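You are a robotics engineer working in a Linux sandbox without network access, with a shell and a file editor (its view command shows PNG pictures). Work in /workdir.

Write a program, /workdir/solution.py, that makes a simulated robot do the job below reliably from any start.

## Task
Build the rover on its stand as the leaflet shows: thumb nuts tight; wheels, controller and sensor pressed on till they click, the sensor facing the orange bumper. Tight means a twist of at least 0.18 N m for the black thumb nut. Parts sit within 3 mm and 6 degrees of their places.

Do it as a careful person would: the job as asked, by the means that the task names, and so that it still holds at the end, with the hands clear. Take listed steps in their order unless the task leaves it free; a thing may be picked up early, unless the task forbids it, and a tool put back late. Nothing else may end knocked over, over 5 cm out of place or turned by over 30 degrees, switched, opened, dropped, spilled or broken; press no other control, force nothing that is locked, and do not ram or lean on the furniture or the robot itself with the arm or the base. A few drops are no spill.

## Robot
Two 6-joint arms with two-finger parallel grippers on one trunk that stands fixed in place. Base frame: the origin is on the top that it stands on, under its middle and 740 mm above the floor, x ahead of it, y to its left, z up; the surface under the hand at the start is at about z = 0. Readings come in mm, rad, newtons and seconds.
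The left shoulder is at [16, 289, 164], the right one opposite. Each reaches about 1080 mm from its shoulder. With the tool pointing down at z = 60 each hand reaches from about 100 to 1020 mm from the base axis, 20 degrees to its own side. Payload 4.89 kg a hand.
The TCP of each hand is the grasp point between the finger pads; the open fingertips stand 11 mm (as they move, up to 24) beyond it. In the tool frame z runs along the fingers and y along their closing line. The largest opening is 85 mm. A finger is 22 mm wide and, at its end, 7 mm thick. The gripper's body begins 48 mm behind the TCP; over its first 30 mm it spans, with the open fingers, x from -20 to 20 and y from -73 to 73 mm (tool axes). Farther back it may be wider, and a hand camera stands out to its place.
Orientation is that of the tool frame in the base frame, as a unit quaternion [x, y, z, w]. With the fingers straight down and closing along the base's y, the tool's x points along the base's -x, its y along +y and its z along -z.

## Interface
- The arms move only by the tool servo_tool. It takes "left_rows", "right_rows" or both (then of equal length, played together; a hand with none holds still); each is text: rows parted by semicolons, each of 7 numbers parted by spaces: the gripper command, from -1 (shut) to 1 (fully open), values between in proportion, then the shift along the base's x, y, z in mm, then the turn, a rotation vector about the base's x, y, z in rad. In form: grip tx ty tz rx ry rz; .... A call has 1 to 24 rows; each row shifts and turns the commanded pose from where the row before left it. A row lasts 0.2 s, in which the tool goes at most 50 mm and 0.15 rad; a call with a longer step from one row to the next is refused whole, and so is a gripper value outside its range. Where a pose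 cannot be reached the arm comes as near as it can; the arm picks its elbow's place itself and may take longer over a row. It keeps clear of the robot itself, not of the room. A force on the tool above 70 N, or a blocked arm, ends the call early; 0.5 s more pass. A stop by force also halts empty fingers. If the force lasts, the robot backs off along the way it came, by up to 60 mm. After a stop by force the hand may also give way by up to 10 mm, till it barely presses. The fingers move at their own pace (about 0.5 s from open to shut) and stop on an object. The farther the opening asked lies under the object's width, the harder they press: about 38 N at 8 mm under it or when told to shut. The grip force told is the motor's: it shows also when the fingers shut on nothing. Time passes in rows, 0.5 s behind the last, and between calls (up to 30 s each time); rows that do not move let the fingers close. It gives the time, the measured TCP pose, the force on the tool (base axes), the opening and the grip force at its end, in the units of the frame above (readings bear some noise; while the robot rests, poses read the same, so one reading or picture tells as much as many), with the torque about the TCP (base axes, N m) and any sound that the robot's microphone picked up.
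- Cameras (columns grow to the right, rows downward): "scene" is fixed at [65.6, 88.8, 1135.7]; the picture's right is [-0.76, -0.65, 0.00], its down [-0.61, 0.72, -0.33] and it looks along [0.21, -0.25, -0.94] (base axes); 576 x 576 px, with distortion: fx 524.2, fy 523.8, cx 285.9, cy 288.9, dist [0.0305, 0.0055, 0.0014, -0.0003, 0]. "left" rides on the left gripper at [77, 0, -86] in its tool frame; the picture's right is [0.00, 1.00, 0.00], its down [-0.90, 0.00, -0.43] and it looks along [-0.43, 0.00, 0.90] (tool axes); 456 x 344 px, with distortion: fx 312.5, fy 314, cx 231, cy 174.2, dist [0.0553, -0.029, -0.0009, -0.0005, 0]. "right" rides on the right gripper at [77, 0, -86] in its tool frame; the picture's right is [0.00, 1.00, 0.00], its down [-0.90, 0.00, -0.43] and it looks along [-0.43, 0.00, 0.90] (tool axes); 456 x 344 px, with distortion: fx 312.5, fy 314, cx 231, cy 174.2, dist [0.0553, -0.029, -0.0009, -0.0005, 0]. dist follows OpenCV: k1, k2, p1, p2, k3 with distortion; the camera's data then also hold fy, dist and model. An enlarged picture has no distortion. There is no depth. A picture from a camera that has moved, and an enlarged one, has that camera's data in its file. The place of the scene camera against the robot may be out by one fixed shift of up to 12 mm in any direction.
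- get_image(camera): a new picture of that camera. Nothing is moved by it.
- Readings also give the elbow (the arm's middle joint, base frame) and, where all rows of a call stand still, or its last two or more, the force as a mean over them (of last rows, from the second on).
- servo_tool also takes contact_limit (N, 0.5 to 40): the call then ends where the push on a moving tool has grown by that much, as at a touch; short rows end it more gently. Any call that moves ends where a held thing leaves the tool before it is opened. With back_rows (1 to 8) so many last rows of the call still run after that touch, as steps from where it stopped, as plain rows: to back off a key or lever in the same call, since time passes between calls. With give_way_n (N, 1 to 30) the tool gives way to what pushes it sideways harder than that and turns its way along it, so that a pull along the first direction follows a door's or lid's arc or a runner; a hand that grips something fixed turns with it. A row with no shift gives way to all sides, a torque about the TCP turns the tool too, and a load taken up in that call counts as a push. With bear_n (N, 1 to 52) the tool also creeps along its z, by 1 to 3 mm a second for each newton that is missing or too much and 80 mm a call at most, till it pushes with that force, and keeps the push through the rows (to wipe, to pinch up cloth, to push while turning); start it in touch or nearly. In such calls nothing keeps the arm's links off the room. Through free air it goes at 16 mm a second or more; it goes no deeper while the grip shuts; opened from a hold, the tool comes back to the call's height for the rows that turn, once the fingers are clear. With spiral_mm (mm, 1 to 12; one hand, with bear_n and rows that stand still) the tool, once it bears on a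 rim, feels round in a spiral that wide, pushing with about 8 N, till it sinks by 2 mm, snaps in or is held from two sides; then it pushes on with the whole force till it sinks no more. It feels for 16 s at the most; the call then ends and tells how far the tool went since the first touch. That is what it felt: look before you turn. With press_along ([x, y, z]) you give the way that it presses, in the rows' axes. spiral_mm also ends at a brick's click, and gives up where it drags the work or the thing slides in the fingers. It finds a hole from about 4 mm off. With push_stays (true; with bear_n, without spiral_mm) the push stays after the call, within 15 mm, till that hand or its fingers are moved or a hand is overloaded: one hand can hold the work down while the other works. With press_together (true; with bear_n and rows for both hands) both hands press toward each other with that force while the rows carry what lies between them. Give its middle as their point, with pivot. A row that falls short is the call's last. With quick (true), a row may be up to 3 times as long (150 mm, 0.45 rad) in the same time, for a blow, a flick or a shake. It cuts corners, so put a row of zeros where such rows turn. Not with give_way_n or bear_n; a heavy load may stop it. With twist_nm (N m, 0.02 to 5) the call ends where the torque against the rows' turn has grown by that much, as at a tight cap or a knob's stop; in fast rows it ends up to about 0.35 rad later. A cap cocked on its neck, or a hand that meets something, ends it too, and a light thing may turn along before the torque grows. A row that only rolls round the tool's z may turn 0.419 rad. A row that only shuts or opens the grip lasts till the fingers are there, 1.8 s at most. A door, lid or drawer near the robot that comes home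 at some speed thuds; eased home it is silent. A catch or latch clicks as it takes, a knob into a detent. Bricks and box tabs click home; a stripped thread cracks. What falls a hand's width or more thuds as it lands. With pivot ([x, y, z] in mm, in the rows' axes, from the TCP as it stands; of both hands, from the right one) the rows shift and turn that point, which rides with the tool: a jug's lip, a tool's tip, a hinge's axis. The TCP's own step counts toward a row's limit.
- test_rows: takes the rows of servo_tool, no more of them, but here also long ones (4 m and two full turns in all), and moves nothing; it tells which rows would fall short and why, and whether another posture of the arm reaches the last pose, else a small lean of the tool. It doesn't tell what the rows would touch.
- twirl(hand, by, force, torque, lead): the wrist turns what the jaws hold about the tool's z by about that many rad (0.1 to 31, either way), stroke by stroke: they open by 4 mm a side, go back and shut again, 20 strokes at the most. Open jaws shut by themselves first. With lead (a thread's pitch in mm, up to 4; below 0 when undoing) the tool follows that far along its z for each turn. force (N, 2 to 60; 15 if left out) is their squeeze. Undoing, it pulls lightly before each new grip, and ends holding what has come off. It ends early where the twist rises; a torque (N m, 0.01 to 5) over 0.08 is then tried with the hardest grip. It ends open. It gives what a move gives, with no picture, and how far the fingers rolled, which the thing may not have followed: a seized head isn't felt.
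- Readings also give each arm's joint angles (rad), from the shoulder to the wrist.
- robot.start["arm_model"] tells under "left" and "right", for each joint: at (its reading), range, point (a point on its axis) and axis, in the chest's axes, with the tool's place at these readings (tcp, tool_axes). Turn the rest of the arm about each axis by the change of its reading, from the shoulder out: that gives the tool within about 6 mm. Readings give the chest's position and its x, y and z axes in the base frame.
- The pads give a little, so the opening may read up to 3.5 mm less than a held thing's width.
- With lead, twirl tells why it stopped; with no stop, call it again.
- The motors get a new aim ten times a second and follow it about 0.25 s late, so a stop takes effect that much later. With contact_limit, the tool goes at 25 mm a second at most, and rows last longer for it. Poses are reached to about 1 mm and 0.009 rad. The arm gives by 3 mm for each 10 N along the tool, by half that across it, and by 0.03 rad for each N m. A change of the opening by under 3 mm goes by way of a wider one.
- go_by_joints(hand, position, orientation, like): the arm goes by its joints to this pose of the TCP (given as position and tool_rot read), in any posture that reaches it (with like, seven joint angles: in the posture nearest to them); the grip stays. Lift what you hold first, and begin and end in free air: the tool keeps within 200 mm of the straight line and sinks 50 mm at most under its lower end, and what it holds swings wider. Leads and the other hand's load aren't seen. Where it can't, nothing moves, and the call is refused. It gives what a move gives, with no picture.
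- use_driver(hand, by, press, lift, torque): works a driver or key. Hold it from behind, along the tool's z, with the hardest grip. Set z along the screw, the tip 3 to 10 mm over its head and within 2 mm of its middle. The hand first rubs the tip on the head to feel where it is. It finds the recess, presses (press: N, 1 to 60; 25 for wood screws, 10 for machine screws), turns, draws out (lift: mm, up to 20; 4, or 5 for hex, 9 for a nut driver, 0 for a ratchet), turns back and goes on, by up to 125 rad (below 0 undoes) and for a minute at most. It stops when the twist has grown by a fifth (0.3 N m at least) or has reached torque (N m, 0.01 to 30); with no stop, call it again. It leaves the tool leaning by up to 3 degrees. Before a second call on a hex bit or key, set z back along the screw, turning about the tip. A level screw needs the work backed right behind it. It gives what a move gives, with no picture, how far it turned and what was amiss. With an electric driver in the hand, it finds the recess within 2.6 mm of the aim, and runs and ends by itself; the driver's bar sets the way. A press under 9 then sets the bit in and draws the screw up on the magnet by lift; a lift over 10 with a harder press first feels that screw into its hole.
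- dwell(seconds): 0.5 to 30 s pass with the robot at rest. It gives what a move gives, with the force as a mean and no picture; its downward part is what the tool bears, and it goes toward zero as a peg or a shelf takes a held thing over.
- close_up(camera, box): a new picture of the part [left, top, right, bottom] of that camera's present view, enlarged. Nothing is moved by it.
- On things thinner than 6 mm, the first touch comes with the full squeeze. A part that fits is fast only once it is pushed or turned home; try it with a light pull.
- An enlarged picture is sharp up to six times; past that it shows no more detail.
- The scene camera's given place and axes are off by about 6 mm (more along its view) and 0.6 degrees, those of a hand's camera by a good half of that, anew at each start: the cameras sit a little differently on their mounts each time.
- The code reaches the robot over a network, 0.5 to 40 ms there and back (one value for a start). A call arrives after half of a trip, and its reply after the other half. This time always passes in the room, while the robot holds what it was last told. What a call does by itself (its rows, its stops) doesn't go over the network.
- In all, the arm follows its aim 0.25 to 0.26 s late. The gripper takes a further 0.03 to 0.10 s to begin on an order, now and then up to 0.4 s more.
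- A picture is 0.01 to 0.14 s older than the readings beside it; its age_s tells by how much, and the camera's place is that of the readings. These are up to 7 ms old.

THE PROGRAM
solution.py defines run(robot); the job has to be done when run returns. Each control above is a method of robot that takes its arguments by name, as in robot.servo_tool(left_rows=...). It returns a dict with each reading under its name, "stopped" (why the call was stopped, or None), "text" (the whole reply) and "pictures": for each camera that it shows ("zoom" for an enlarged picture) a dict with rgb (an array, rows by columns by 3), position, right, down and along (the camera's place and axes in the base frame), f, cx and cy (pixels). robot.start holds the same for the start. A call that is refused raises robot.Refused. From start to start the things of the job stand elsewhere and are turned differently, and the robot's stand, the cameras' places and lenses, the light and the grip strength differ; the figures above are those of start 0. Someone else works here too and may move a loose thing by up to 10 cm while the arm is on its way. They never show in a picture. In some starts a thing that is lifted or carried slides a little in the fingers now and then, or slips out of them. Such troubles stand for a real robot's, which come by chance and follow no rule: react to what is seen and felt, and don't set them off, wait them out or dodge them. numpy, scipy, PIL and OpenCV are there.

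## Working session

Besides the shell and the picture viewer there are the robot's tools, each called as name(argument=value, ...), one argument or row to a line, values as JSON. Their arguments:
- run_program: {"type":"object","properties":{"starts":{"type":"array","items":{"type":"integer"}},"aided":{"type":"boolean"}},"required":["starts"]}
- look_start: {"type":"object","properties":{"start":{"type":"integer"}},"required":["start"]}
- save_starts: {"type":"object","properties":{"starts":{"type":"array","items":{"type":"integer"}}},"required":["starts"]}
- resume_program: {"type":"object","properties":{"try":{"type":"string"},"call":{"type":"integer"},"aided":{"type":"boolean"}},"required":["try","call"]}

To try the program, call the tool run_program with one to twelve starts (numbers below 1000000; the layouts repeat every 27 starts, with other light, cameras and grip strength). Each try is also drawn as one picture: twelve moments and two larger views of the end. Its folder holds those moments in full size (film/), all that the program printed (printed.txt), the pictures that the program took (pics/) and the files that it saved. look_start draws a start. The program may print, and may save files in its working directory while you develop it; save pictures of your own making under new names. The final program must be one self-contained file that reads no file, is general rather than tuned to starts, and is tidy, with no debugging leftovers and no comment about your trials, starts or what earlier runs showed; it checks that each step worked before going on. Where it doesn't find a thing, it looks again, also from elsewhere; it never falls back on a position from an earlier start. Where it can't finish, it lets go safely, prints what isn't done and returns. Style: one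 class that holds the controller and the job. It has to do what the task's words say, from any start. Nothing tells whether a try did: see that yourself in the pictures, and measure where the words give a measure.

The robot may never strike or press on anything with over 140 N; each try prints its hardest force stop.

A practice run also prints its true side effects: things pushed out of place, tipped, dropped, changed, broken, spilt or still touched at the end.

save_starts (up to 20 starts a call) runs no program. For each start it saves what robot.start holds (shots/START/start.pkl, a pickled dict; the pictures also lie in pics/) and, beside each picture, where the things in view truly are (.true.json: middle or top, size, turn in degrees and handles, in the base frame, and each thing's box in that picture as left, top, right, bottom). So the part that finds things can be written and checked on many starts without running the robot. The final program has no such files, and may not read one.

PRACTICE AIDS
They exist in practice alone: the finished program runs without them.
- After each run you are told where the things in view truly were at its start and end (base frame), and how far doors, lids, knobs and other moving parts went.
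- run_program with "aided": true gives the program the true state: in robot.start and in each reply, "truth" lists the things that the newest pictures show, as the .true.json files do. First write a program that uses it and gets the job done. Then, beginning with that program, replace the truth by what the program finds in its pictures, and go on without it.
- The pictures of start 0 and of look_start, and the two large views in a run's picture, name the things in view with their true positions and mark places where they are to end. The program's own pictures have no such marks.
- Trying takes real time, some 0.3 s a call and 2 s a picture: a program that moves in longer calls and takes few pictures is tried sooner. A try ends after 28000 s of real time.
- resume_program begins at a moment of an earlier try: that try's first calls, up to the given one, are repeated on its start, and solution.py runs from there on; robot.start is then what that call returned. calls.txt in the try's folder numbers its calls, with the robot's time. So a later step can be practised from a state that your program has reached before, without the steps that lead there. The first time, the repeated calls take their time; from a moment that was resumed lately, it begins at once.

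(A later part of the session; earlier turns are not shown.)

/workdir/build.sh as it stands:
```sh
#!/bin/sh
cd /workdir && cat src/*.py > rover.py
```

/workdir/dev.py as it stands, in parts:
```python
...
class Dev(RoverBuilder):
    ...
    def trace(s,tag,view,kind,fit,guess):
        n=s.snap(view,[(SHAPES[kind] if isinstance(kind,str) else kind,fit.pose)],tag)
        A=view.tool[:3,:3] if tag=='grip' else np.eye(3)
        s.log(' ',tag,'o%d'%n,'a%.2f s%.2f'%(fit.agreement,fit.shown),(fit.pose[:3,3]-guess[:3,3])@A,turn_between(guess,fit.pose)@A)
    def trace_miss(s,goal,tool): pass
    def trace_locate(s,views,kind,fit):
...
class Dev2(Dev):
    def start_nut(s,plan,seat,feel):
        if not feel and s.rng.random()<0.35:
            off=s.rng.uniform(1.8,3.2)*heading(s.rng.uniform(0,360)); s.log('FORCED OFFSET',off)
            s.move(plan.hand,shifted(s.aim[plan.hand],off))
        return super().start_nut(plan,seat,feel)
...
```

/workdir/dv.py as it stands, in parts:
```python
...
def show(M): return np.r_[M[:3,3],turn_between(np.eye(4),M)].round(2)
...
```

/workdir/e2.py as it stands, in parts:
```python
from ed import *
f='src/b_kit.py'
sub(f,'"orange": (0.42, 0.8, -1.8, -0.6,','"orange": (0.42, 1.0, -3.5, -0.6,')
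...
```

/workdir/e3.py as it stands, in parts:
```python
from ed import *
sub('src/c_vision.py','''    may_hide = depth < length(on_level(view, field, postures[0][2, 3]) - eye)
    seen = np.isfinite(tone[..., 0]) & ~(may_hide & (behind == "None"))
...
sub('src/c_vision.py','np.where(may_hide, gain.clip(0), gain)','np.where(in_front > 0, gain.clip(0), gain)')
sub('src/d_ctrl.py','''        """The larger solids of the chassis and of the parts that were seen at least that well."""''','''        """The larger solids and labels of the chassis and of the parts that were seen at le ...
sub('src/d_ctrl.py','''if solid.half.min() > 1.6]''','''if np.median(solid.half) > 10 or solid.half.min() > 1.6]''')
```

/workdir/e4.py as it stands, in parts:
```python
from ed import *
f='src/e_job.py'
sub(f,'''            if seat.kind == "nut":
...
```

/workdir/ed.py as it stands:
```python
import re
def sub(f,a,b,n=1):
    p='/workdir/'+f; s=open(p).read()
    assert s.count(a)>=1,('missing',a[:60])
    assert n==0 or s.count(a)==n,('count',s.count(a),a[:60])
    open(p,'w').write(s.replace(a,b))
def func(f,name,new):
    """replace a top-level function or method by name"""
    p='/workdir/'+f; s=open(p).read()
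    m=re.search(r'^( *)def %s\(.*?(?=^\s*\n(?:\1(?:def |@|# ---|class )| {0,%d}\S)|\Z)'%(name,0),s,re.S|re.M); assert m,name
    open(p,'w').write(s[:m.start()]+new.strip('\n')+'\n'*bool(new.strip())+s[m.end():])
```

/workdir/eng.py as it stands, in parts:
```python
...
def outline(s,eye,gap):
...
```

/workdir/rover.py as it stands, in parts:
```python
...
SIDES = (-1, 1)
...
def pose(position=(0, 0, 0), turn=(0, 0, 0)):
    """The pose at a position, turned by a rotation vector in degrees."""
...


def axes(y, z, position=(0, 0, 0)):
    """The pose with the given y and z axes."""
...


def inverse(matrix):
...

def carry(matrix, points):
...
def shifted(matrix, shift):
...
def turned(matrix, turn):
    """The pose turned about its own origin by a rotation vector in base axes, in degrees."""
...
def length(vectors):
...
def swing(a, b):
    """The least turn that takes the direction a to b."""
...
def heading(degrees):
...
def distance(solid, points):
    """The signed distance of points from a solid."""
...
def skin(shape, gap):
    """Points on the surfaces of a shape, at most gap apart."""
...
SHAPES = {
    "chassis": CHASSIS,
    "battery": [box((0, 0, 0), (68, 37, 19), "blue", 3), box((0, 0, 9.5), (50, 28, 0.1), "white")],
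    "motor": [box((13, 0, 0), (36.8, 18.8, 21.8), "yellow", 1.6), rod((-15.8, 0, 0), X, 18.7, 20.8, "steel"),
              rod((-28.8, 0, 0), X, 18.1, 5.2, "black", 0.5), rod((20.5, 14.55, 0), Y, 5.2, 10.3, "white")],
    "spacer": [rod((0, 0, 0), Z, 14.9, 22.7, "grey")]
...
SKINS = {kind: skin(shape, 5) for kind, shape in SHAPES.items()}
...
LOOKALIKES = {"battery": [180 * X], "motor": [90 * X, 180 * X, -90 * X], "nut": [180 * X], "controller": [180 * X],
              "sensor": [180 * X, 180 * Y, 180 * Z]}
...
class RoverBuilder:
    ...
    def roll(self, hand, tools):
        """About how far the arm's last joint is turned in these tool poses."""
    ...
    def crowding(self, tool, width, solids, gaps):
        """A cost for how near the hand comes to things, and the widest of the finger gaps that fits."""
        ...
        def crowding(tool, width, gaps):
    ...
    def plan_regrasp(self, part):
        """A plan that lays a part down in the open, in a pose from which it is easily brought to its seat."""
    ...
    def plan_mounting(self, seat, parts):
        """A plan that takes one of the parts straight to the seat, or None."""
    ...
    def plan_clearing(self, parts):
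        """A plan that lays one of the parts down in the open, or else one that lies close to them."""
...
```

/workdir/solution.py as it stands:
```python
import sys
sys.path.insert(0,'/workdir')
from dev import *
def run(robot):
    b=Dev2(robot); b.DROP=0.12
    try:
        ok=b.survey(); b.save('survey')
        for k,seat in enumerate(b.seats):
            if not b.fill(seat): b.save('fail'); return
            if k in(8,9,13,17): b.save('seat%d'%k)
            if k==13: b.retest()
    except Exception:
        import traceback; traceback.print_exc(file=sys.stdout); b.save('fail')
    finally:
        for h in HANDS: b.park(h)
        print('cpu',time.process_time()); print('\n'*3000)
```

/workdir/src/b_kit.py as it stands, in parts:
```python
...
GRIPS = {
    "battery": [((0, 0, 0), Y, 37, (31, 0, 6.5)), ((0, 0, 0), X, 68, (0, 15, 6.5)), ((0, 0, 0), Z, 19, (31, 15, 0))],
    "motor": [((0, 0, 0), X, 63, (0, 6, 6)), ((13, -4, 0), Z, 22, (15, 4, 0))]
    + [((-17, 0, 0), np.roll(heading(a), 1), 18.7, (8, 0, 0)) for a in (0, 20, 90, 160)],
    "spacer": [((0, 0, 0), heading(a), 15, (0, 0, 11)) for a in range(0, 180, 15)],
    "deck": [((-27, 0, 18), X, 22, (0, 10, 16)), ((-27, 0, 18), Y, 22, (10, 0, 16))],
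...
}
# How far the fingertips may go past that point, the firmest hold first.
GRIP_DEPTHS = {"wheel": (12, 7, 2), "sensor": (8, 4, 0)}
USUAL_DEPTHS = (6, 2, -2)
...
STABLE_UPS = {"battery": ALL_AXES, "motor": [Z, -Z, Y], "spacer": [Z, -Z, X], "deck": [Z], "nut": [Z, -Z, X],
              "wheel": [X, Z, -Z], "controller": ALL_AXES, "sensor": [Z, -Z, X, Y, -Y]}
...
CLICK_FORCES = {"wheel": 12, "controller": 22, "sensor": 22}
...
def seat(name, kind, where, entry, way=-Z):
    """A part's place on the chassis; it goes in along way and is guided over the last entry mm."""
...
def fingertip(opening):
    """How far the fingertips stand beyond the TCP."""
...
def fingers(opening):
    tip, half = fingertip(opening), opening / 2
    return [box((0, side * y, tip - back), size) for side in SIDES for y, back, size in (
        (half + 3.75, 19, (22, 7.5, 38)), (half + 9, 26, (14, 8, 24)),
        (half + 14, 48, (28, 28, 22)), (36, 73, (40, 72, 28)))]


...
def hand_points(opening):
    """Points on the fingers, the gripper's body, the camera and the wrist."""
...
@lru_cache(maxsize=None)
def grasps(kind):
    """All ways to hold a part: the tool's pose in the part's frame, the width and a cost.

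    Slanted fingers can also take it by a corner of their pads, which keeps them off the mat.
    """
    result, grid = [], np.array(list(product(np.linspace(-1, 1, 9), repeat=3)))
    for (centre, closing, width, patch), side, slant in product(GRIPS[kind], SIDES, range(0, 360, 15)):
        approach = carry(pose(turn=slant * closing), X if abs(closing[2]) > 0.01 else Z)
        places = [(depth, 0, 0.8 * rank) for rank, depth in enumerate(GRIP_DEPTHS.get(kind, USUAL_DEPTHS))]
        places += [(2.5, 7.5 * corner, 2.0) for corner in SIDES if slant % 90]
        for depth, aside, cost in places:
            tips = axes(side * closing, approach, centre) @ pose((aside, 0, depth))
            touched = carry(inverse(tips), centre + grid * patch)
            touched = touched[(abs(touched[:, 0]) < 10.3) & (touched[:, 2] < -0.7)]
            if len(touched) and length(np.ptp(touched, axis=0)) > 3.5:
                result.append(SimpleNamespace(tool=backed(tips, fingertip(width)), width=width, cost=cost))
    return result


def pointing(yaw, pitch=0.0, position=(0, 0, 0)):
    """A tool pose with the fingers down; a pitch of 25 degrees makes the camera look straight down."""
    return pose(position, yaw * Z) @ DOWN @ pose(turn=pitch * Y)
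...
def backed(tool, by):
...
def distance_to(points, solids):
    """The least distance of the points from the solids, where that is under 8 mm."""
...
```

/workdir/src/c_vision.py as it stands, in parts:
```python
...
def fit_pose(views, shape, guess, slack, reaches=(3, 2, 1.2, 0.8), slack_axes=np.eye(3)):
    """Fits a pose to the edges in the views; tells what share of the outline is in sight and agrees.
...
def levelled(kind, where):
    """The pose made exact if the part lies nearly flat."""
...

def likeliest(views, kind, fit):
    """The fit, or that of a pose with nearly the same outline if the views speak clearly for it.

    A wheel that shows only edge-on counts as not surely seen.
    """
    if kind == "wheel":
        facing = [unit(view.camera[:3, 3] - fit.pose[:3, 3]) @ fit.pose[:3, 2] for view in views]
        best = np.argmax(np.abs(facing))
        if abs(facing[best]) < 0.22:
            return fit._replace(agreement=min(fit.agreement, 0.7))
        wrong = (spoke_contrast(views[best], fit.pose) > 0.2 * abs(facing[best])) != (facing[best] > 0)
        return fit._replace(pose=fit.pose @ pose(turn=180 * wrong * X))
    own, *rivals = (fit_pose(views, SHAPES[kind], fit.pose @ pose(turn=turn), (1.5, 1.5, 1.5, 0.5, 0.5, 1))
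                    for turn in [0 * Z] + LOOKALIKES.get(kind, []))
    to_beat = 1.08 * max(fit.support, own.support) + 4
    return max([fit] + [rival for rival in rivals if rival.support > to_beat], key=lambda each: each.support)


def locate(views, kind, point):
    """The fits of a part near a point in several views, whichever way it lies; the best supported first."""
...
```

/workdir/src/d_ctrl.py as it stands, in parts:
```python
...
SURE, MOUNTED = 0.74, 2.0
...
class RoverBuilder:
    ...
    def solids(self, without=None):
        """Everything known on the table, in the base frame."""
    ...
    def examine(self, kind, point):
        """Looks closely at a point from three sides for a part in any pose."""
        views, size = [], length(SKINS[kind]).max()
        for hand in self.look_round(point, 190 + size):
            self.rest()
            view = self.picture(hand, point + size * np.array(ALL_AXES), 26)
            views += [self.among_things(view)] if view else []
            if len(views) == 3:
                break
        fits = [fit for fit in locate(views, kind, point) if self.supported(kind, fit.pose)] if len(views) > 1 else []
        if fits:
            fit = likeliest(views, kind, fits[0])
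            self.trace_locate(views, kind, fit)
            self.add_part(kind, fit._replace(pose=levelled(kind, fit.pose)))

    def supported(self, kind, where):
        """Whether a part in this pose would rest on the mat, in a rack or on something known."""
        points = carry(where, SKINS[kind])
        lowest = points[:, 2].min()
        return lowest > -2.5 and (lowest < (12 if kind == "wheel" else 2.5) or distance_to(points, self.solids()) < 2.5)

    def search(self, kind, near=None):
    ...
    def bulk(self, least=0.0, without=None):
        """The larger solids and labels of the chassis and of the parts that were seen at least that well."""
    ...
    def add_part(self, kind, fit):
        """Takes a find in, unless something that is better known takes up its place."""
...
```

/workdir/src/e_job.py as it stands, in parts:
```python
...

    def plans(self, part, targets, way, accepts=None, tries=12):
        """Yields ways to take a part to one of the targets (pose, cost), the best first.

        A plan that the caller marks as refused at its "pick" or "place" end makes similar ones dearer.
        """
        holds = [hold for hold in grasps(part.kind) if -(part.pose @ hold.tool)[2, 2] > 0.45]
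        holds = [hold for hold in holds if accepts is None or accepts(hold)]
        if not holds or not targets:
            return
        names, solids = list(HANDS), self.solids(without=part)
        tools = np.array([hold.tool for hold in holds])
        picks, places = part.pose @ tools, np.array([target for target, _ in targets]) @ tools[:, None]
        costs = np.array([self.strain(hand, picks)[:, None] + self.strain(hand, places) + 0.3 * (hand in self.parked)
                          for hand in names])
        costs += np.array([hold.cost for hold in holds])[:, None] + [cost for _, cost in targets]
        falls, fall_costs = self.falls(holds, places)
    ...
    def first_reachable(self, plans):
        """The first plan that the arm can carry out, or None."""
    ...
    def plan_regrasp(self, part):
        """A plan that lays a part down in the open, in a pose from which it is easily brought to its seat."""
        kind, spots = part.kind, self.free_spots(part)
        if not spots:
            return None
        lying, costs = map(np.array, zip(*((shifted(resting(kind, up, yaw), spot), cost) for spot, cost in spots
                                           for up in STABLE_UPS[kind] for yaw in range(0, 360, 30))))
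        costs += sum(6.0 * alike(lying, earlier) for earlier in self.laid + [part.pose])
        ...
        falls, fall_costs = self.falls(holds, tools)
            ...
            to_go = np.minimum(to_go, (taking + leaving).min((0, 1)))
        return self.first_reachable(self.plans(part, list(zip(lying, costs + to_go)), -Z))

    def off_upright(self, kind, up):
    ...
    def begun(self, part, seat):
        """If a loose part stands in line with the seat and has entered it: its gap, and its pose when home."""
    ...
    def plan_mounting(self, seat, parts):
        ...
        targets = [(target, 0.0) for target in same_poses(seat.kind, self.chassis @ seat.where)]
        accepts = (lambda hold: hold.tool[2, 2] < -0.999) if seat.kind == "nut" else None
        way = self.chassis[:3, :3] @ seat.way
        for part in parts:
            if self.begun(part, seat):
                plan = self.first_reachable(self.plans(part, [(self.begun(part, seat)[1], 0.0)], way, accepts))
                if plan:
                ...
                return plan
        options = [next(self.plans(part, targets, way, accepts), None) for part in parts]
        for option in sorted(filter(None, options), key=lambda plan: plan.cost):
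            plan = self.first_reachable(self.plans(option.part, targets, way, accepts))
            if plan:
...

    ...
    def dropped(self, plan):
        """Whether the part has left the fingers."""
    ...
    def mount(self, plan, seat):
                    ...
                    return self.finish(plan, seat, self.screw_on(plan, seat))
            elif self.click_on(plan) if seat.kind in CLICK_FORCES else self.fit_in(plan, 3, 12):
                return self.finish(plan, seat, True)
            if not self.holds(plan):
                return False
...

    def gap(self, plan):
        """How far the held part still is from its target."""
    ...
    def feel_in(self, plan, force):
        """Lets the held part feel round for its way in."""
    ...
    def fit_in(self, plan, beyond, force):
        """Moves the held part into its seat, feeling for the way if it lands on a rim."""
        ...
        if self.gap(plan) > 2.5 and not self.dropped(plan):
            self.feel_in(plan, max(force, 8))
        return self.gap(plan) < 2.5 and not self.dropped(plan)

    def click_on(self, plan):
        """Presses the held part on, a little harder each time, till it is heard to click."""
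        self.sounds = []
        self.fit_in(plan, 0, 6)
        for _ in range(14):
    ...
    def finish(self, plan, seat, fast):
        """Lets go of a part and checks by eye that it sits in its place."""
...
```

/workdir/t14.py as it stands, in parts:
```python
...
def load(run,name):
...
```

View /workdir/tmp/m.png

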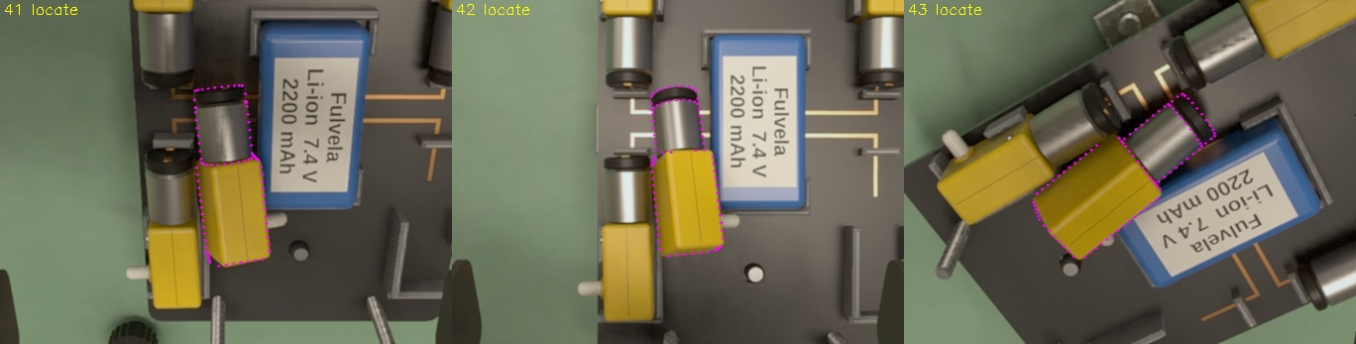

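```bash
cd /workdir && cat > e5.py <<'E'
from ed import *
sub('src/c_vision.py','''def likeliest(views, kind, fit):''','''def lookalikes(views, kind, fit):
    """The fit made anew, and then those of the poses with nearly the same outline."""
    return [fit_pose(views, SHAPES[kind], fit.pose @ pose(turn=turn), (1.5, 1.5, 1.5, 0.5, 0.5, 1))
            for turn in [0 * Z] + LOOKALIKES.get(kind, [])]


def likeliest(views, kind, fit):''')
sub('src/c_vision.py','''    own, *rivals = (fit_pose(views, SHAPES[kind], fit.pose @ pose(turn=turn), (1.5, 1.5, 1.5, 0.5, 0.5, 1))
                    for turn in [0 * Z] + LOOKALIKES.get(kind, []))
''','''    own, *rivals = lookalikes(views, kind, fit)
''')
sub('src/d_ctrl.py','''        fits = [fit for fit in locate(views, kind, point) if self.supported(kind, fit.pose)] if len(views) > 1 else []
        if fits:
            fit = likeliest(views, kind, fits[0])
            self.trace_locate(views, kind, fit)
            self.add_part(kind, fit._replace(pose=levelled(kind, fit.pose)))
''','''        fit = self.best_supported(views, kind, locate(views, kind, point)) if len(views) > 1 else None
        if fit:
            self.trace_locate(views, kind, fit)
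            self.add_part(kind, fit._replace(pose=levelled(kind, fit.pose)))

    def best_supported(self, views, kind, fits):
        """The likeliest of the fits in which the part could really lie, or None."""
        if not self.supported(kind, fits[0].pose):
            fits = fits + lookalikes(views, kind, fits[0])
        fits = sorted((fit for fit in fits if self.supported(kind, fit.pose)), key=lambda fit: -fit.support)
        if not fits:
            return None
        fit = likeliest(views, kind, fits[0])
        return fit if self.supported(kind, fit.pose) else fits[0]
''')
sub('src/d_ctrl.py','''        """Whether a part in this pose would rest on the mat, in a rack or on something known."""
        points = carry(where, SKINS[kind])
        lowest = points[:, 2].min()
        return lowest > -2.5 and (lowest < (12 if kind == "wheel" else 2.5) or distance_to(points, self.solids()) < 2.5)
''','''        """Whether a part in this pose would rest on the mat, in a rack or on something known, and not in it."""
        points = carry(where, skin(SHAPES[kind], 2))
        lowest = points[:, 2].min()
        blocks = [solid for solid in self.bulk(MOUNTED) if not solid.round and np.median(solid.half) > 10]
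        cores = [solid._replace(half=solid.half - 1.7) for solid in blocks]
        if lowest < -2.5 or distance_to(points, cores) < 0:
            return False
        return lowest < (12 if kind == "wheel" else 2.5) or distance_to(points, self.solids()) < 2.5
''')
E
PYTHONPATH=. python3 e5.py && ./build.sh && cat > t28.py <<'E'
from t14 import *
for run,loc,p in (('023_start57','loc41',(320,-82,58)),('022_start38','loc24',(329,16,55.)),('022_start38','loc27',(329,16,55.))):
    b=load(run,'fail'); views,kind,old=pickle.load(open(f'runs/{run}/{loc}.pkl','rb'))
    b.parts=[q for q in b.parts if q.seat is not None or q.pose[2,3]<40]
    fits=locate(views,kind,np.array(p,float))
    for f in fits[:5]+lookalikes(views,kind,fits[0]): print('   ',show(f.pose),f.pose[2,:3],'%.2f %d'%(f.agreement,f.support),b.supported(kind,f.pose), round(distance_to(carry(f.pose,skin(SHAPES[kind],2)),b.solids()),1))
    fit=b.best_supported(views,kind,fits); print(run,show(fit.pose),fit.pose[2,:3],fit[1:])
    b.add_part(kind,fit); m=b.parts[-1]; seat=next(s for s in b.seats if s.part is None); print(seat.name,m.pose[:3,3])
    holds=[h for h in grasps(kind) if -(m.pose@h.tool)[2,2]>0.45]
    cr=np.array([b.crowding(m.pose@h.tool,h.width,b.solids(without=m),(14,6))[0] for h in holds])
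    print('  free holds',[(h.width,round(c,1)) for h,c in zip(holds,cr) if np.isfinite(c)][:30])
    print(b.plan_mounting(seat,[m]) is not None, b.plan_clearing([m]) is not None)
E
python3 t28.py
```

```text
    [318.95 -80.24  60.35 -18.8  -15.52   3.99] [ 0.25 -0.33  0.91] 0.93 345 True -0.3
    [318.96 -80.26  60.49 -97.86 -16.47  -7.99] [ 0.26 -0.95 -0.16] 0.87 272 True -1.5
    [ 318.8   -80.83   61.55 -109.05  -16.61  -13.98] [ 0.31 -0.89 -0.34] 0.73 167 True -1.6
    [ 343.7   -77.52   67.3    10.95  107.73 -125.22] [-0.26 -0.95  0.16] 0.52 15 True -1.5
    [343.1  -79.    70.4   -1.67 154.42 -57.86] [-0.24 -0.65 -0.72] 0.44 -49 False -5.1
    [318.95 -80.24  60.35 -18.78 -15.5    3.99] [ 0.25 -0.33  0.91] 0.93 345 True -0.3
    [318.96 -80.63  60.83  71.03  -9.22  13.9 ] [0.25 0.91 0.32] 0.67 143 True -1.4
    [318.93 -80.25  60.37 159.71   5.65  21.88] [ 0.25  0.33 -0.91] 0.80 257 True -0.3
    [ 318.98  -80.58   60.88 -107.73  -15.36  -10.06] [ 0.25 -0.91 -0.32] 0.78 202 True -1.4
023_start57 [318.95 -80.24  60.35 -18.8  -15.52   3.99] [ 0.25 -0.33  0.91] (np.float64(0.9301745635910225), 0.9876847290640394, np.int64(345))
[517]   found motor [318.9 -80.2  60.3] 0.93
rear right motor [318.95 -80.24  60.35]
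  free holds []
False False
    [326.3   21.36  63.38 149.53   3.7   11.16] [ 0.13  0.5  -0.86] 0.78 276 True -1.3
    [ 326.43   21.41   63.42 -108.98   -9.6    -3.71] [ 0.13 -0.93 -0.33] 0.78 240 True -1.3
    [ 326.44   21.42   63.44 -108.97   -9.44   -3.59] [ 0.12 -0.94 -0.33] 0.77 232 True -1.3
    [326.44  21.65  64.08 -69.04 -10.89  -0.64] [ 0.15 -0.93  0.34] 0.72 181 False -3.1
    [326.06  21.11  61.09 173.76   6.26   2.27] [ 0.02  0.11 -0.99] 0.52 14 False -4.5
    [326.3   21.36  63.39 149.55   3.69  11.15] [ 0.13  0.5  -0.86] 0.78 274 True -1.3
    [ 326.35   21.82   62.96 -119.4   -10.51   -3.66] [ 0.12 -0.86 -0.5 ] 0.66 134 True -1.3
    [326.29  21.35  63.38 -30.01  -8.36   2.81] [ 0.13 -0.5   0.86] 0.90 378 True -1.3
    [326.33  21.89  62.77  59.99  -3.11   9.21] [0.12 0.86 0.5 ] 0.61 109 True -1.4
022_start38 [326.29  21.35  63.38 -30.01  -8.36   2.81] [ 0.13 -0.5   0.86] (np.float64(0.902127659574468), 0.9978768577494692, np.int64(378))
[563]   found motor [326.3  21.4  63.4] 0.9
rear right motor [326.29  21.35  63.38]
  free holds [(63, np.float64(0.7)), (63, np.float64(2.7)), (63, np.float64(1.6)), (63, np.float64(0.6)), (63, np.float64(2.0)), (63, np.float64(0.7)), (63, np.float64(2.7)), (63, np.float64(1.6)), (63, np.float64(0.6)), (63, np.float64(2.0))]
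[563] PLAN motor right cost 5.2 from [326.  21.  63.] lean 7 30 roll 48 -53 tcp [  0.  -10.   17.4] w 63 77 71
False True
    [326.44  21.21  63.38 -30.33  -7.98   2.6 ] [ 0.12 -0.51  0.85] 0.88 333 True -1.4
    [ 326.55   21.24   63.31 -109.37   -8.98   -3.44] [ 0.12 -0.93 -0.34] 0.82 259 True -1.5
    [ 326.53   21.27   63.25 -108.83   -8.94   -3.2 ] [ 0.12 -0.94 -0.33] 0.83 254 True -1.5
    [ 326.46   21.48   62.8  -113.88   -8.94   -2.43] [ 0.1  -0.91 -0.41] 0.73 191 True -1.4
    [352.12  23.31  66.67  -3.97 165.92 -44.82] [-0.12 -0.5  -0.85] 0.64 113 False -5.1
    [326.44  21.21  63.37 -30.32  -7.97   2.61] [ 0.12 -0.51  0.85] 0.89 339 True -1.4
    [326.51  21.76  62.53  59.75  -3.03   8.45] [0.11 0.86 0.5 ] 0.67 168 True -1.5
    [326.47  21.2   63.4  149.31   3.37  10.79] [ 0.12  0.51 -0.85] 0.79 275 True -1.4
    [ 326.5    21.71   62.62 -119.72   -9.66   -3.33] [ 0.11 -0.86 -0.5 ] 0.78 236 True -1.4
022_start38 [326.44  21.21  63.38 -30.33  -7.98   2.6 ] [ 0.12 -0.51  0.85] (np.float64(0.8827586206896552), 0.9731543624161074, np.int64(333))
[563]   found motor [326.4  21.2  63.4] 0.88
rear right motor [326.44  21.21  63.38]
  free holds [(63, np.float64(0.7)), (63, np.float64(2.7)), (63, np.float64(1.3)), (63, np.float64(0.5)), (63, np.float64(1.8)), (63, np.float64(0.7)), (63, np.float64(2.7)), (63, np.float64(1.3)), (63, np.float64(0.5)), (63, np.float64(1.8))]
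[563] PLAN motor right cost 4.9 from [326.  21.  63.] lean 7 30 roll 48 -53 tcp [  0.  -10.   17.4] w 63 77 71
False True
```

```bash
cd /workdir && cat > t29.py <<'E'
from t14 import *
for kind in GRIPS:
    hs=grasps(kind); d=np.array([distance_to(carry(h.tool,hand_points(h.width+3)),SHAPES[kind]) for h in hs])
    bad=[(h.width) for h,x in zip(hs,d) if x<0.5]
    print(kind,len(hs),len(bad),{w:bad.count(w) for w in set(bad)},np.sort(d)[:3].round(1))
b=load('023_start57','fail'); views,kind,old=pickle.load(open(f'runs/023_start57/loc41.pkl','rb'))
b.parts=[q for q in b.parts if q.seat is not None or q.pose[2,3]<40]
fit=b.best_supported(views,kind,locate(views,kind,np.array((320,-82,58.)))); b.add_part(kind,fit); m=b.parts[-1]
pickle.dump(m.pose,open('/tmp/m57.pkl','wb'))
S=b.solids(without=m); out=[]
for h in grasps(kind):
    t=m.pose@h.tool
    if -t[2,2]>0.45:
        P=carry(t,hand_points(h.width+6)); ds=[distance(s,P).min() for s in S]; k=np.argmin(ds)
        out.append((round(min(ds),1),h.width,h.tool[:3,3].round(),S[k].paint,S[k].half))
for o in sorted(out,key=lambda o:-o[0])[:12]: print(o)
E
python3 t29.py
```

```text
battery 672 0 {} [1.4 1.4 1.4]
motor 1264 350 {18.7: 350} [-2.1 -2.1 -2.1]
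spacer 2448 0 {} [1.5 1.5 1.5]
deck 448 259 {22: 259} [-2. -2. -2.]
nut 2112 0 {} [1.5 1.5 1.5]
wheel 5376 0 {} [1.5 1.5 1.5]
controller 672 0 {} [1.4 1.4 1.4]
sensor 672 0 {} [1.5 1.5 1.5]
[517]   found motor [318.9 -80.2  60.3] 0.93
(np.float64(-1.2), 63, array([ 0.,  0., 20.]), 'steel', array([ 9.35,  9.35, 10.4 ]))
(np.float64(-1.2), 63, array([ 0.,  0., 20.]), 'steel', array([ 9.35,  9.35, 10.4 ]))
(np.float64(-1.6), 63, array([ 0.,  1., 17.]), 'blue', array([34. , 18.5,  9.5]))
(np.float64(-1.6), 63, array([ 0.,  1., 17.]), 'blue', array([34. , 18.5,  9.5]))
(np.float64(-2.3), 63, array([ 0., -6., 16.]), 'blue', array([34. , 18.5,  9.5]))
(np.float64(-2.3), 63, array([ 0., -6., 16.]), 'blue', array([34. , 18.5,  9.5]))
(np.float64(-2.7), 63, array([ 0.,  0., 12.]), 'steel', array([ 9.35,  9.35, 10.4 ]))
(np.float64(-2.7), 63, array([ 0.,  0., 12.]), 'steel', array([ 9.35,  9.35, 10.4 ]))
(np.float64(-2.8), 63, array([ 0.,  0., 16.]), 'steel', array([ 9.35,  9.35, 10.4 ]))
(np.float64(-2.8), 63, array([ 0.,  0., 16.]), 'steel', array([ 9.35,  9.35, 10.4 ]))
(np.float64(-2.9), 63, array([ 0., -3., 12.]), 'steel', array([ 9.35,  9.35, 10.4 ]))
(np.float64(-2.9), 63, array([ 0., -3., 12.]), 'steel', array([ 9.35,  9.35, 10.4 ]))
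```

```bash
cd /workdir && cat > e5.py <<'E'
from ed import *
sub('src/b_kit.py','''    "motor": [((0, 0, 0), X, 63, (0, 6, 6)), ((13, -4, 0), Z, 22, (15, 4, 0))]
    + [((-17, 0, 0), np.roll(heading(a), 1), 18.7, (8, 0, 0)) for a in (0, 20, 90, 160)],
''','''    "motor": [((0, 0, 0), X, 63, (0, 6, 6)), ((13, -4, 0), Z, 22, (15, 4, 0))]
    + [((-17.5, 0, 0), np.roll(heading(a), 1), 18.7, (8, 0, 0)) for a in (0, 20, 90, 160)],
''')
sub('src/b_kit.py','''# How far the fingertips may go''','''# Less firm holds near an edge or an end, for a part that has fallen into a narrow place.
SPARE_GRIPS = {
    "motor": [((13, 0, 6 * side), Y, 18.8, (15, 0, 2)) for side in SIDES]
    + [((27, 0, 0), Y, 18.8, (2.5, 0, 8)), ((27, 0, 0), Z, 22, (2.5, 7, 0))]
    + [((-22, 0, 0), np.roll(heading(a), 1), 18.7, (8, 0, 0)) for a in range(0, 180, 30)],
}
# How far the fingertips may go''')
func('src/b_kit.py','grasps','''def grasps(kind):
    """All ways to hold a part: the tool's pose in the part's frame, the width and a cost.

    Slanted fingers can also take it by a corner of their pads, which keeps them off the mat.
    """
    result, grid = [], np.array(list(product(np.linspace(-1, 1, 9), repeat=3)))
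    grips = [(*grip, 0.0) for grip in GRIPS[kind]] + [(*grip, 8.0) for grip in SPARE_GRIPS.get(kind, [])]
    for (centre, closing, width, patch, extra), side, slant in product(grips, SIDES, range(0, 360, 15)):
        approach = carry(pose(turn=slant * closing), X if abs(closing[2]) > 0.01 else Z)
        places = [(depth, 0, 0.8 * rank) for rank, depth in enumerate(GRIP_DEPTHS.get(kind, USUAL_DEPTHS))]
        places += [(2.5, 7.5 * corner, 2.0) for corner in SIDES if slant % 90]
        for depth, aside, cost in places:
            tips = axes(side * closing, approach, centre) @ pose((aside, 0, depth))
            touched = carry(inverse(tips), centre + grid * patch)
            touched = touched[(abs(touched[:, 0]) < 10.3) & (touched[:, 2] < -0.7)]
            tool = backed(tips, fingertip(width))
            if (len(touched) and length(np.ptp(touched, axis=0)) > 3.5
                    and distance_to(carry(tool, hand_points(width + 2)), SHAPES[kind]) > 0.4):
                result.append(SimpleNamespace(tool=tool, width=width, cost=cost + extra))
    return result
''')
E
PYTHONPATH=. python3 e5.py && ./build.sh && sed -n '/^def grasps/,/^def aimed/p' rover.py | tail -12 && python3 t28.py | grep -v '^    \[' && cat > t30.py <<'E'
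# parts dropped over the chassis: is there a grip?
from t14 import *
import sys
rng=np.random.default_rng(0)
b0=load('022_start30','survey')
for name,kinds,upto in (('survey',['motor'],4),('survey',['spacer'],7),('seat9',['nut'],0),('seat13',['wheel'],0),('seat17',['controller','sensor'],0)):
    b=load('022_start30',name); b.log=lambda *a:None
    for seat in b.seats[:upto]:
        q=b.loose(seat.kind)[0]; q.seat,q.quality,seat.part=seat,MOUNTED,q
    loose=[p for p in b.parts if p.seat is None]; fixed=[p for p in b.parts if p.seat is not None]
    for kind in kinds:
        if kind not in sys.argv[2:]: continue
        p=[q for q in loose if q.kind==kind][0]; b.parts=fixed+[p]; res=[]; t=time.time(); S=b.solids(without=p); P=skin(SHAPES[kind],2.5)
        seat=next(s for s in b.seats if s.kind==kind and s.part is None)
        def rest(M):
            z=170.
            while z>44:
                d=distance_to(carry(shifted(M,z*Z),P),S)
                if d<0.2: return z
                z-=max(d,.3)
            return 0
        while len(res)<int(sys.argv[1]):
            up=STABLE_UPS[kind][rng.integers(len(STABLE_UPS[kind]))]
            xy=rng.uniform(-1,1,3)*(90,55,0); M=pose(carry(b.chassis,xy)*(1,1,0),rng.uniform(0,360)*Z)@pose(turn=swing(up,Z)); z=rest(M)
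            for it in range(40):
                N=shifted(turned(M,rng.normal(0,7,3)),rng.normal(0,1,3)*(1,1,0)); zn=rest(N)
                if zn<z-.2: M,z=N,zn
            if z<46: continue
            p.pose=shifted(M,z*Z)
            pl=b.plan_regrasp(p)
            if pl: res.append('g' if pl.cost<50 else 'G')
            else: res.append('-'); print('    none',kind,carry(inverse(b.chassis),p.pose[:3,3]).round(),p.pose[2,:3].round(2),flush=True)
        print(kind,''.join(res),'%.0fs'%(time.time()-t),flush=True)
E
(timeout 550 python3 t30.py 24 motor controller sensor > /tmp/a.txt & timeout 550 python3 t30.py 24 spacer nut wheel > /tmp/b.txt; wait); cat /tmp/a.txt /tmp/b.txt
```

```text
            if (len(touched) and length(np.ptp(touched, axis=0)) > 3.5
                    and distance_to(carry(tool, hand_points(width + 2)), SHAPES[kind]) > 0.4):
                result.append(SimpleNamespace(tool=tool, width=width, cost=cost + extra))
    return result


def pointing(yaw, pitch=0.0, position=(0, 0, 0)):
    """A tool pose with the fingers down; a pitch of 25 degrees makes the camera look straight down."""
    return pose(position, yaw * Z) @ DOWN @ pose(turn=pitch * Y)


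def aimed(target, reach, yaw, pitch):
023_start57 [318.95 -80.24  60.35 -18.8  -15.52   3.99] [ 0.25 -0.33  0.91] (np.float64(0.9301745635910225), 0.9876847290640394, np.int64(345))
[517]   found motor [318.9 -80.2  60.3] 0.93
rear right motor [318.95 -80.24  60.35]
  free holds [(18.8, np.float64(2.1)), (18.8, np.float64(2.8)), (18.8, np.float64(2.1)), (18.8, np.float64(2.8)), (18.8, np.float64(1.5)), (18.8, np.float64(0.3)), (18.8, np.float64(12.2)), (18.8, np.float64(9.0)), (18.8, np.float64(16.4)), (18.8, np.float64(1.5)), (18.8, np.float64(0.3)), (18.8, np.float64(12.2)), (18.8, np.float64(9.0)), (18.8, np.float64(16.4))]
[517] PLAN motor right cost 13.8 from [319. -80.  60.] lean 19 15 roll -42 -35 tcp [19.7  0.  30.8] w 18.8 24.8 26.8
[517] PLAN motor right cost 13.7 from [319. -80.  60.] lean 19 15 roll -42 -27 tcp [19.7  0.  30.8] w 18.8 24.8 26.8
True True
022_start38 [326.29  21.35  63.38 -30.01  -8.36   2.81] [ 0.13 -0.5   0.86] (np.float64(0.902127659574468), 0.9978768577494692, np.int64(378))
[563]   found motor [326.3  21.4  63.4] 0.9
rear right motor [326.29  21.35  63.38]
  free holds [(63, np.float64(0.7)), (63, np.float64(2.7)), (63, np.float64(1.6)), (63, np.float64(0.6)), (63, np.float64(2.0)), (63, np.float64(0.7)), (63, np.float64(2.7)), (63, np.float64(1.6)), (63, np.float64(0.6)), (63, np.float64(2.0)), (18.8, np.float64(2.8)), (18.8, np.float64(2.8)), (18.8, np.float64(0.0)), (18.8, np.float64(1.4)), (18.8, np.float64(10.5)), (18.8, np.float64(19.2)), (18.8, np.float64(16.2)), (18.8, np.float64(0.0)), (18.8, np.float64(0.2)), (18.8, np.float64(10.5)), (18.8, np.float64(19.2)), (18.8, np.float64(16.2))]
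[563] PLAN motor right cost 5.2 from [326.  21.  63.] lean 7 30 roll 48 -53 tcp [  0.  -10.   17.4] w 63 77 71
False True
022_start38 [326.44  21.21  63.38 -30.33  -7.98   2.6 ] [ 0.12 -0.51  0.85] (np.float64(0.8827586206896552), 0.9731543624161074, np.int64(333))
[563]   found motor [326.4  21.2  63.4] 0.88
rear right motor [326.44  21.21  63.38]
  free holds [(63, np.float64(0.7)), (63, np.float64(2.7)), (63, np.float64(1.3)), (63, np.float64(0.5)), (63, np.float64(1.8)), (63, np.float64(0.7)), (63, np.float64(2.7)), (63, np.float64(1.3)), (63, np.float64(0.5)), (63, np.float64(1.8)), (18.8, np.float64(2.7)), (18.8, np.float64(2.7)), (18.8, np.float64(0.0)), (18.8, np.float64(1.6)), (18.8, np.float64(10.5)), (18.8, np.float64(17.7)), (18.8, np.float64(15.9)), (18.8, np.float64(0.0)), (18.8, np.float64(0.3)), (18.8, np.float64(10.5)), (18.8, np.float64(17.7)), (18.8, np.float64(15.9))]
[563] PLAN motor right cost 4.9 from [326.  21.  63.] lean 7 30 roll 48 -53 tcp [  0.  -10.   17.4] w 63 77 71
False True
    none motor [-70.  13.  15.] [-0.14  0.99  0.08]
motor gggggggggggg-ggggggggggg 41s
controller gggggggggggggggggggggggg 41s
sensor gggggggggggggggggggggggg 38s
    none spacer [-50. -28.  12.] [-0.01  0.09  1.  ]
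    none spacer [73. 27.  8.] [ 1.   -0.04  0.01]
    none spacer [-25.  37.  21.] [0.95 0.29 0.08]
    none spacer [-19. -31.  10.] [0.83 0.54 0.14]
    none spacer [81. 40. 28.] [0.86 0.48 0.2 ]
    none spacer [-89. -58.  13.] [ 0.35 -0.68 -0.65]
    none spacer [ 41. -29.   8.] [ 0.99 -0.14 -0.02]
spacer ggggg---g-gggg-g--gggggg 56s
nut gggggggggggggggggggggggg 34s
wheel gggggggggggggggggggggggg 61s
```

```bash
cd /workdir && cat > e5.py <<'E'
from ed import *
sub('src/b_kit.py','''# Less firm holds near an edge or an end, for a part that has fallen into a narrow place.
SPARE_GRIPS = {
    "motor": [((13, 0, 6 * side), Y, 18.8, (15, 0, 2)) for side in SIDES]
    + [((27, 0, 0), Y, 18.8, (2.5, 0, 8)), ((27, 0, 0), Z, 22, (2.5, 7, 0))]
    + [((-22, 0, 0), np.roll(heading(a), 1), 18.7, (8, 0, 0)) for a in range(0, 180, 30)],
}
''','''# More of them, for a part that has fallen into a narrow place.
SPARE_GRIPS = {
    "motor": [((21.5, 0, 0), Y, 18.8, (8, 0, 9.5)), ((21.5, 0, 0), Z, 22, (8, 8, 0))]
    + [((-17.5, 0, 0), np.roll(heading(a), 1), 18.7, (12, 0, 0)) for a in (45, 70, 110, 135)],
    "spacer": [((0, 0, 0), Z, 23, (5.5, 5.5, 0))],
    "nut": [((0, 0, 0), Z, 18, (5.5, 5.5, 0))],
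}
''')
func('src/b_kit.py','grasps','''def grasps(kind, spare=False):
    """All ways to hold a part: the tool's pose in the part's frame, the width and a cost.

    Slanted fingers can also take it by a corner of their pads, which keeps them off the mat.
    Spare holds are less firm: they may be shallow, or near an edge of the pads.
    """
    result, grid = [], np.array(list(product(np.linspace(-1, 1, 9), repeat=3)))
    grips = GRIPS[kind] + (SPARE_GRIPS.get(kind, []) if spare else [])
    for (centre, closing, width, patch), side, slant in product(grips, SIDES, range(0, 360, 15)):
        approach = carry(pose(turn=slant * closing), X if abs(closing[2]) > 0.01 else Z)
        places = [(depth, 0, 0.8 * rank) for rank, depth in enumerate(GRIP_DEPTHS.get(kind, USUAL_DEPTHS))]
        places += [(2.5, 7.5 * corner, 2.0) for corner in SIDES if slant % 90]
        if spare:
            places = [(depth, aside, (abs(aside) - depth + 6) / 4)
                      for depth in (6, 2, -2, -5.5) for aside in (0, -7.5, 7.5, -14, 14)]
        for depth, aside, cost in places:
            tips = axes(side * closing, approach, centre) @ pose((aside, 0, depth))
            touched = carry(inverse(tips), centre + grid * patch)
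            touched = touched[(abs(touched[:, 0]) < 10.3) & (touched[:, 2] < -0.7)]
            tool = backed(tips, fingertip(width))
            if (len(touched) and length(np.ptp(touched, axis=0)) > 3.5
                    and distance_to(carry(tool, hand_points(width + 2)), SHAPES[kind]) > 0.4):
                result.append(SimpleNamespace(tool=tool, width=width, cost=cost))
    return result
''')
sub('src/e_job.py','''    def plans(self, part, targets, way, accepts=None, tries=12):
        """Yields ways to take a part to one of the targets (pose, cost), the best first.
''','''    def plans(self, part, holds, targets, way, tries=12):
        """Yields ways to take a part by one of the holds to one of the targets (pose, cost), the best first.
''')
sub('src/e_job.py','''        holds = [hold for hold in grasps(part.kind) if -(part.pose @ hold.tool)[2, 2] > 0.45]
        holds = [hold for hold in holds if accepts is None or accepts(hold)]
''','''        holds = [hold for hold in holds if -(part.pose @ hold.tool)[2, 2] > 0.45]
''')
sub('src/e_job.py','''        return self.first_reachable(self.plans(part, list(zip(lying, costs + to_go)), -Z))
''','''        targets = list(zip(lying, costs + to_go))
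        return (self.first_reachable(self.plans(part, grasps(kind), targets, -Z))
                or self.first_reachable(self.plans(part, grasps(kind, spare=True), targets, -Z)))
''')
sub('src/e_job.py','''        accepts = (lambda hold: hold.tool[2, 2] < -0.999) if seat.kind == "nut" else None
''','''        holds = [hold for hold in grasps(seat.kind) if seat.kind != "nut" or hold.tool[2, 2] < -0.999]
''')
sub('src/e_job.py','self.plans(part, [(self.begun(part, seat)[1], 0.0)], way, accepts)','self.plans(part, holds, [(self.begun(part, seat)[1], 0.0)], way)')
sub('src/e_job.py','self.plans(part, targets, way, accepts)','self.plans(part, holds, targets, way)')
sub('src/e_job.py','self.plans(option.part, targets, way, accepts)','self.plans(option.part, holds, targets, way)')
E
PYTHONPATH=. python3 e5.py && ./build.sh && python3 t28.py | grep -v '^    \[\|free holds'; (timeout 500 /usr/bin/time -v python3 t30.py 40 motor > /tmp/a.txt 2>/tmp/a.err & timeout 500 /usr/bin/time -v python3 t30.py 30 spacer > /tmp/b.txt 2>/tmp/b.err; wait); cat /tmp/a.txt /tmp/b.txt; grep -h 'Maximum res\|No such' /tmp/a.err /tmp/b.err
```

```text
023_start57 [318.95 -80.24  60.35 -18.8  -15.52   3.99] [ 0.25 -0.33  0.91] (np.float64(0.9301745635910225), 0.9876847290640394, np.int64(345))
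[517]   found motor [318.9 -80.2  60.3] 0.93
rear right motor [318.95 -80.24  60.35]
[517] PLAN motor right cost 6.2 from [319. -80.  60.] lean 24 0 roll -42 -58 tcp [35.5  0.  21.7] w 18.8 32.8 26.8
False True
022_start38 [326.29  21.35  63.38 -30.01  -8.36   2.81] [ 0.13 -0.5   0.86] (np.float64(0.902127659574468), 0.9978768577494692, np.int64(378))
[563]   found motor [326.3  21.4  63.4] 0.9
rear right motor [326.29  21.35  63.38]
[563] PLAN motor right cost 5.2 from [326.  21.  63.] lean 7 30 roll 48 -53 tcp [  0.  -10.   17.4] w 63 77 71
False True
022_start38 [326.44  21.21  63.38 -30.33  -7.98   2.6 ] [ 0.12 -0.51  0.85] (np.float64(0.8827586206896552), 0.9731543624161074, np.int64(333))
[563]   found motor [326.4  21.2  63.4] 0.88
rear right motor [326.44  21.21  63.38]
[563] PLAN motor right cost 4.9 from [326.  21.  63.] lean 7 30 roll 48 -53 tcp [  0.  -10.   17.4] w 63 77 71
False True
timeout: failed to run command ‘/usr/bin/time’: No such file or directory
timeout: failed to run command ‘/usr/bin/time’: No such file or directory
```

```bash
cd /workdir && echo "import resource; print('maxrss MB',resource.getrusage(0).ru_maxrss//1024)" >> t30.py; (timeout 500 python3 t30.py 40 motor > /tmp/a.txt 2>/tmp/a.err & timeout 500 python3 t30.py 30 spacer > /tmp/b.txt 2>/tmp/b.err; wait); cat /tmp/a.txt /tmp/b.txt /tmp/a.err /tmp/b.err
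```

```text
motor gggggggggggggggggggggggggggggggggggggggg 52s
maxrss MB 239
    none spacer [ 41. -29.   8.] [ 0.99 -0.14 -0.02]
    none spacer [  1. -42.  11.] [ 0.95  0.04 -0.3 ]
spacer ggggggggggggggggg-gggggg-ggggg 116s
maxrss MB 300
```

```bash
cd /workdir && cat > e5.py <<'E'
from ed import *
sub('src/b_kit.py','(36, 73, (40, 72, 28))','(38.75, 73, (40, 66.5, 28))')
sub('src/b_kit.py','''                result.append(SimpleNamespace(tool=tool, width=width, cost=cost))''','''                out_of_sight = max(0, -inverse(tool)[0, 3]) / 40
                result.append(SimpleNamespace(tool=tool, width=width, cost=cost + out_of_sight))''')
sub('src/e_job.py','''            elif self.click_on(plan) if seat.kind in CLICK_FORCES else self.fit_in(plan, 3, 12):
                return self.finish(plan, seat, True)
''','''            elif self.click_on(plan) if seat.kind in CLICK_FORCES else self.set_in(plan, seat):
                return self.finish(plan, seat, True)
''')
sub('src/e_job.py','''            self.feel_in(plan, max(force, 8))
        return self.gap(plan) < 2.5 and not self.dropped(plan)
''','''            self.feel_in(plan, max(force, 8))

    def set_in(self, plan, seat):
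        """Sets the held part into its seat; tells whether it got well past the rim."""
        self.fit_in(plan, 3, 12)
        return self.gap(plan) < min(seat.entry / 2, 5) and not self.dropped(plan)
''')
sub('dev.py','''        A=view.tool[:3,:3] if tag=='grip' else np.eye(3)
''','''        A=view.tool[:3,:3] if tag=='grip' else np.eye(3)
        if tag=='grip': pickle.dump((view._replace(rgb=view.rgb.astype(np.float16)),kind,guess,fit),open('grip%d.pkl'%n,'wb'))
''')
E
PYTHONPATH=. python3 e5.py && ./build.sh && python3 t19.py /tmp/new2.pkl
```

```text
88 sure 84 old sure 74
022_start38/loc33.pkl motor 0.84 -> 0.84 (array([345.,  -1.,  54.]), array([ 0., -0., -1.]), np.int64(174)) (array([326.,  21.,  64.]), array([ 0.2, -0.9, -0.3]), np.int64(233))
/workdir/rover.py:675: RuntimeWarning: Mean of empty slice
  return abs(np.nan_to_num(shades - np.nanmean(shades)) @ np.exp(6j * np.radians(around))).mean() / len(around)
```

```bash
cd /workdir && cat > e5.py <<'E'
from ed import *
sub('src/c_vision.py','''    return abs(np.nan_to_num(shades - np.nanmean(shades)) @ np.exp(6j * np.radians(around))).mean() / len(around)''','''    shades = np.ma.masked_invalid(shades).anom().filled(0)
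    return abs(shades @ np.exp(6j * np.radians(around))).mean() / len(around)''')
sub('dev.py','s.rng.random()<0.35','s.rng.random()<0.15')
E
PYTHONPATH=. python3 e5.py && ./build.sh && python3 -c "
import numpy as np
print(np.ma.masked_invalid(np.full((2,3),np.nan)).anom().filled(0), np.ma.masked_invalid(np.array([[1,np.nan,3.]])).anom().filled(0))" && sed -i 's/b.DROP=0.12/b.DROP=0.10/' solution.py; df -h /workdir | tail -1; du -sh runs; free -m
```

```text
[[0. 0. 0.]
 [0. 0. 0.]] [[-1.  0.  1.]]
/dev/vda        252G  5.2G   76G   7% /
3.8G	runs
               total        used        free      shared  buff/cache   available
Mem:            3987         380        3052          13         797        3606
Swap:              0           0           0
```

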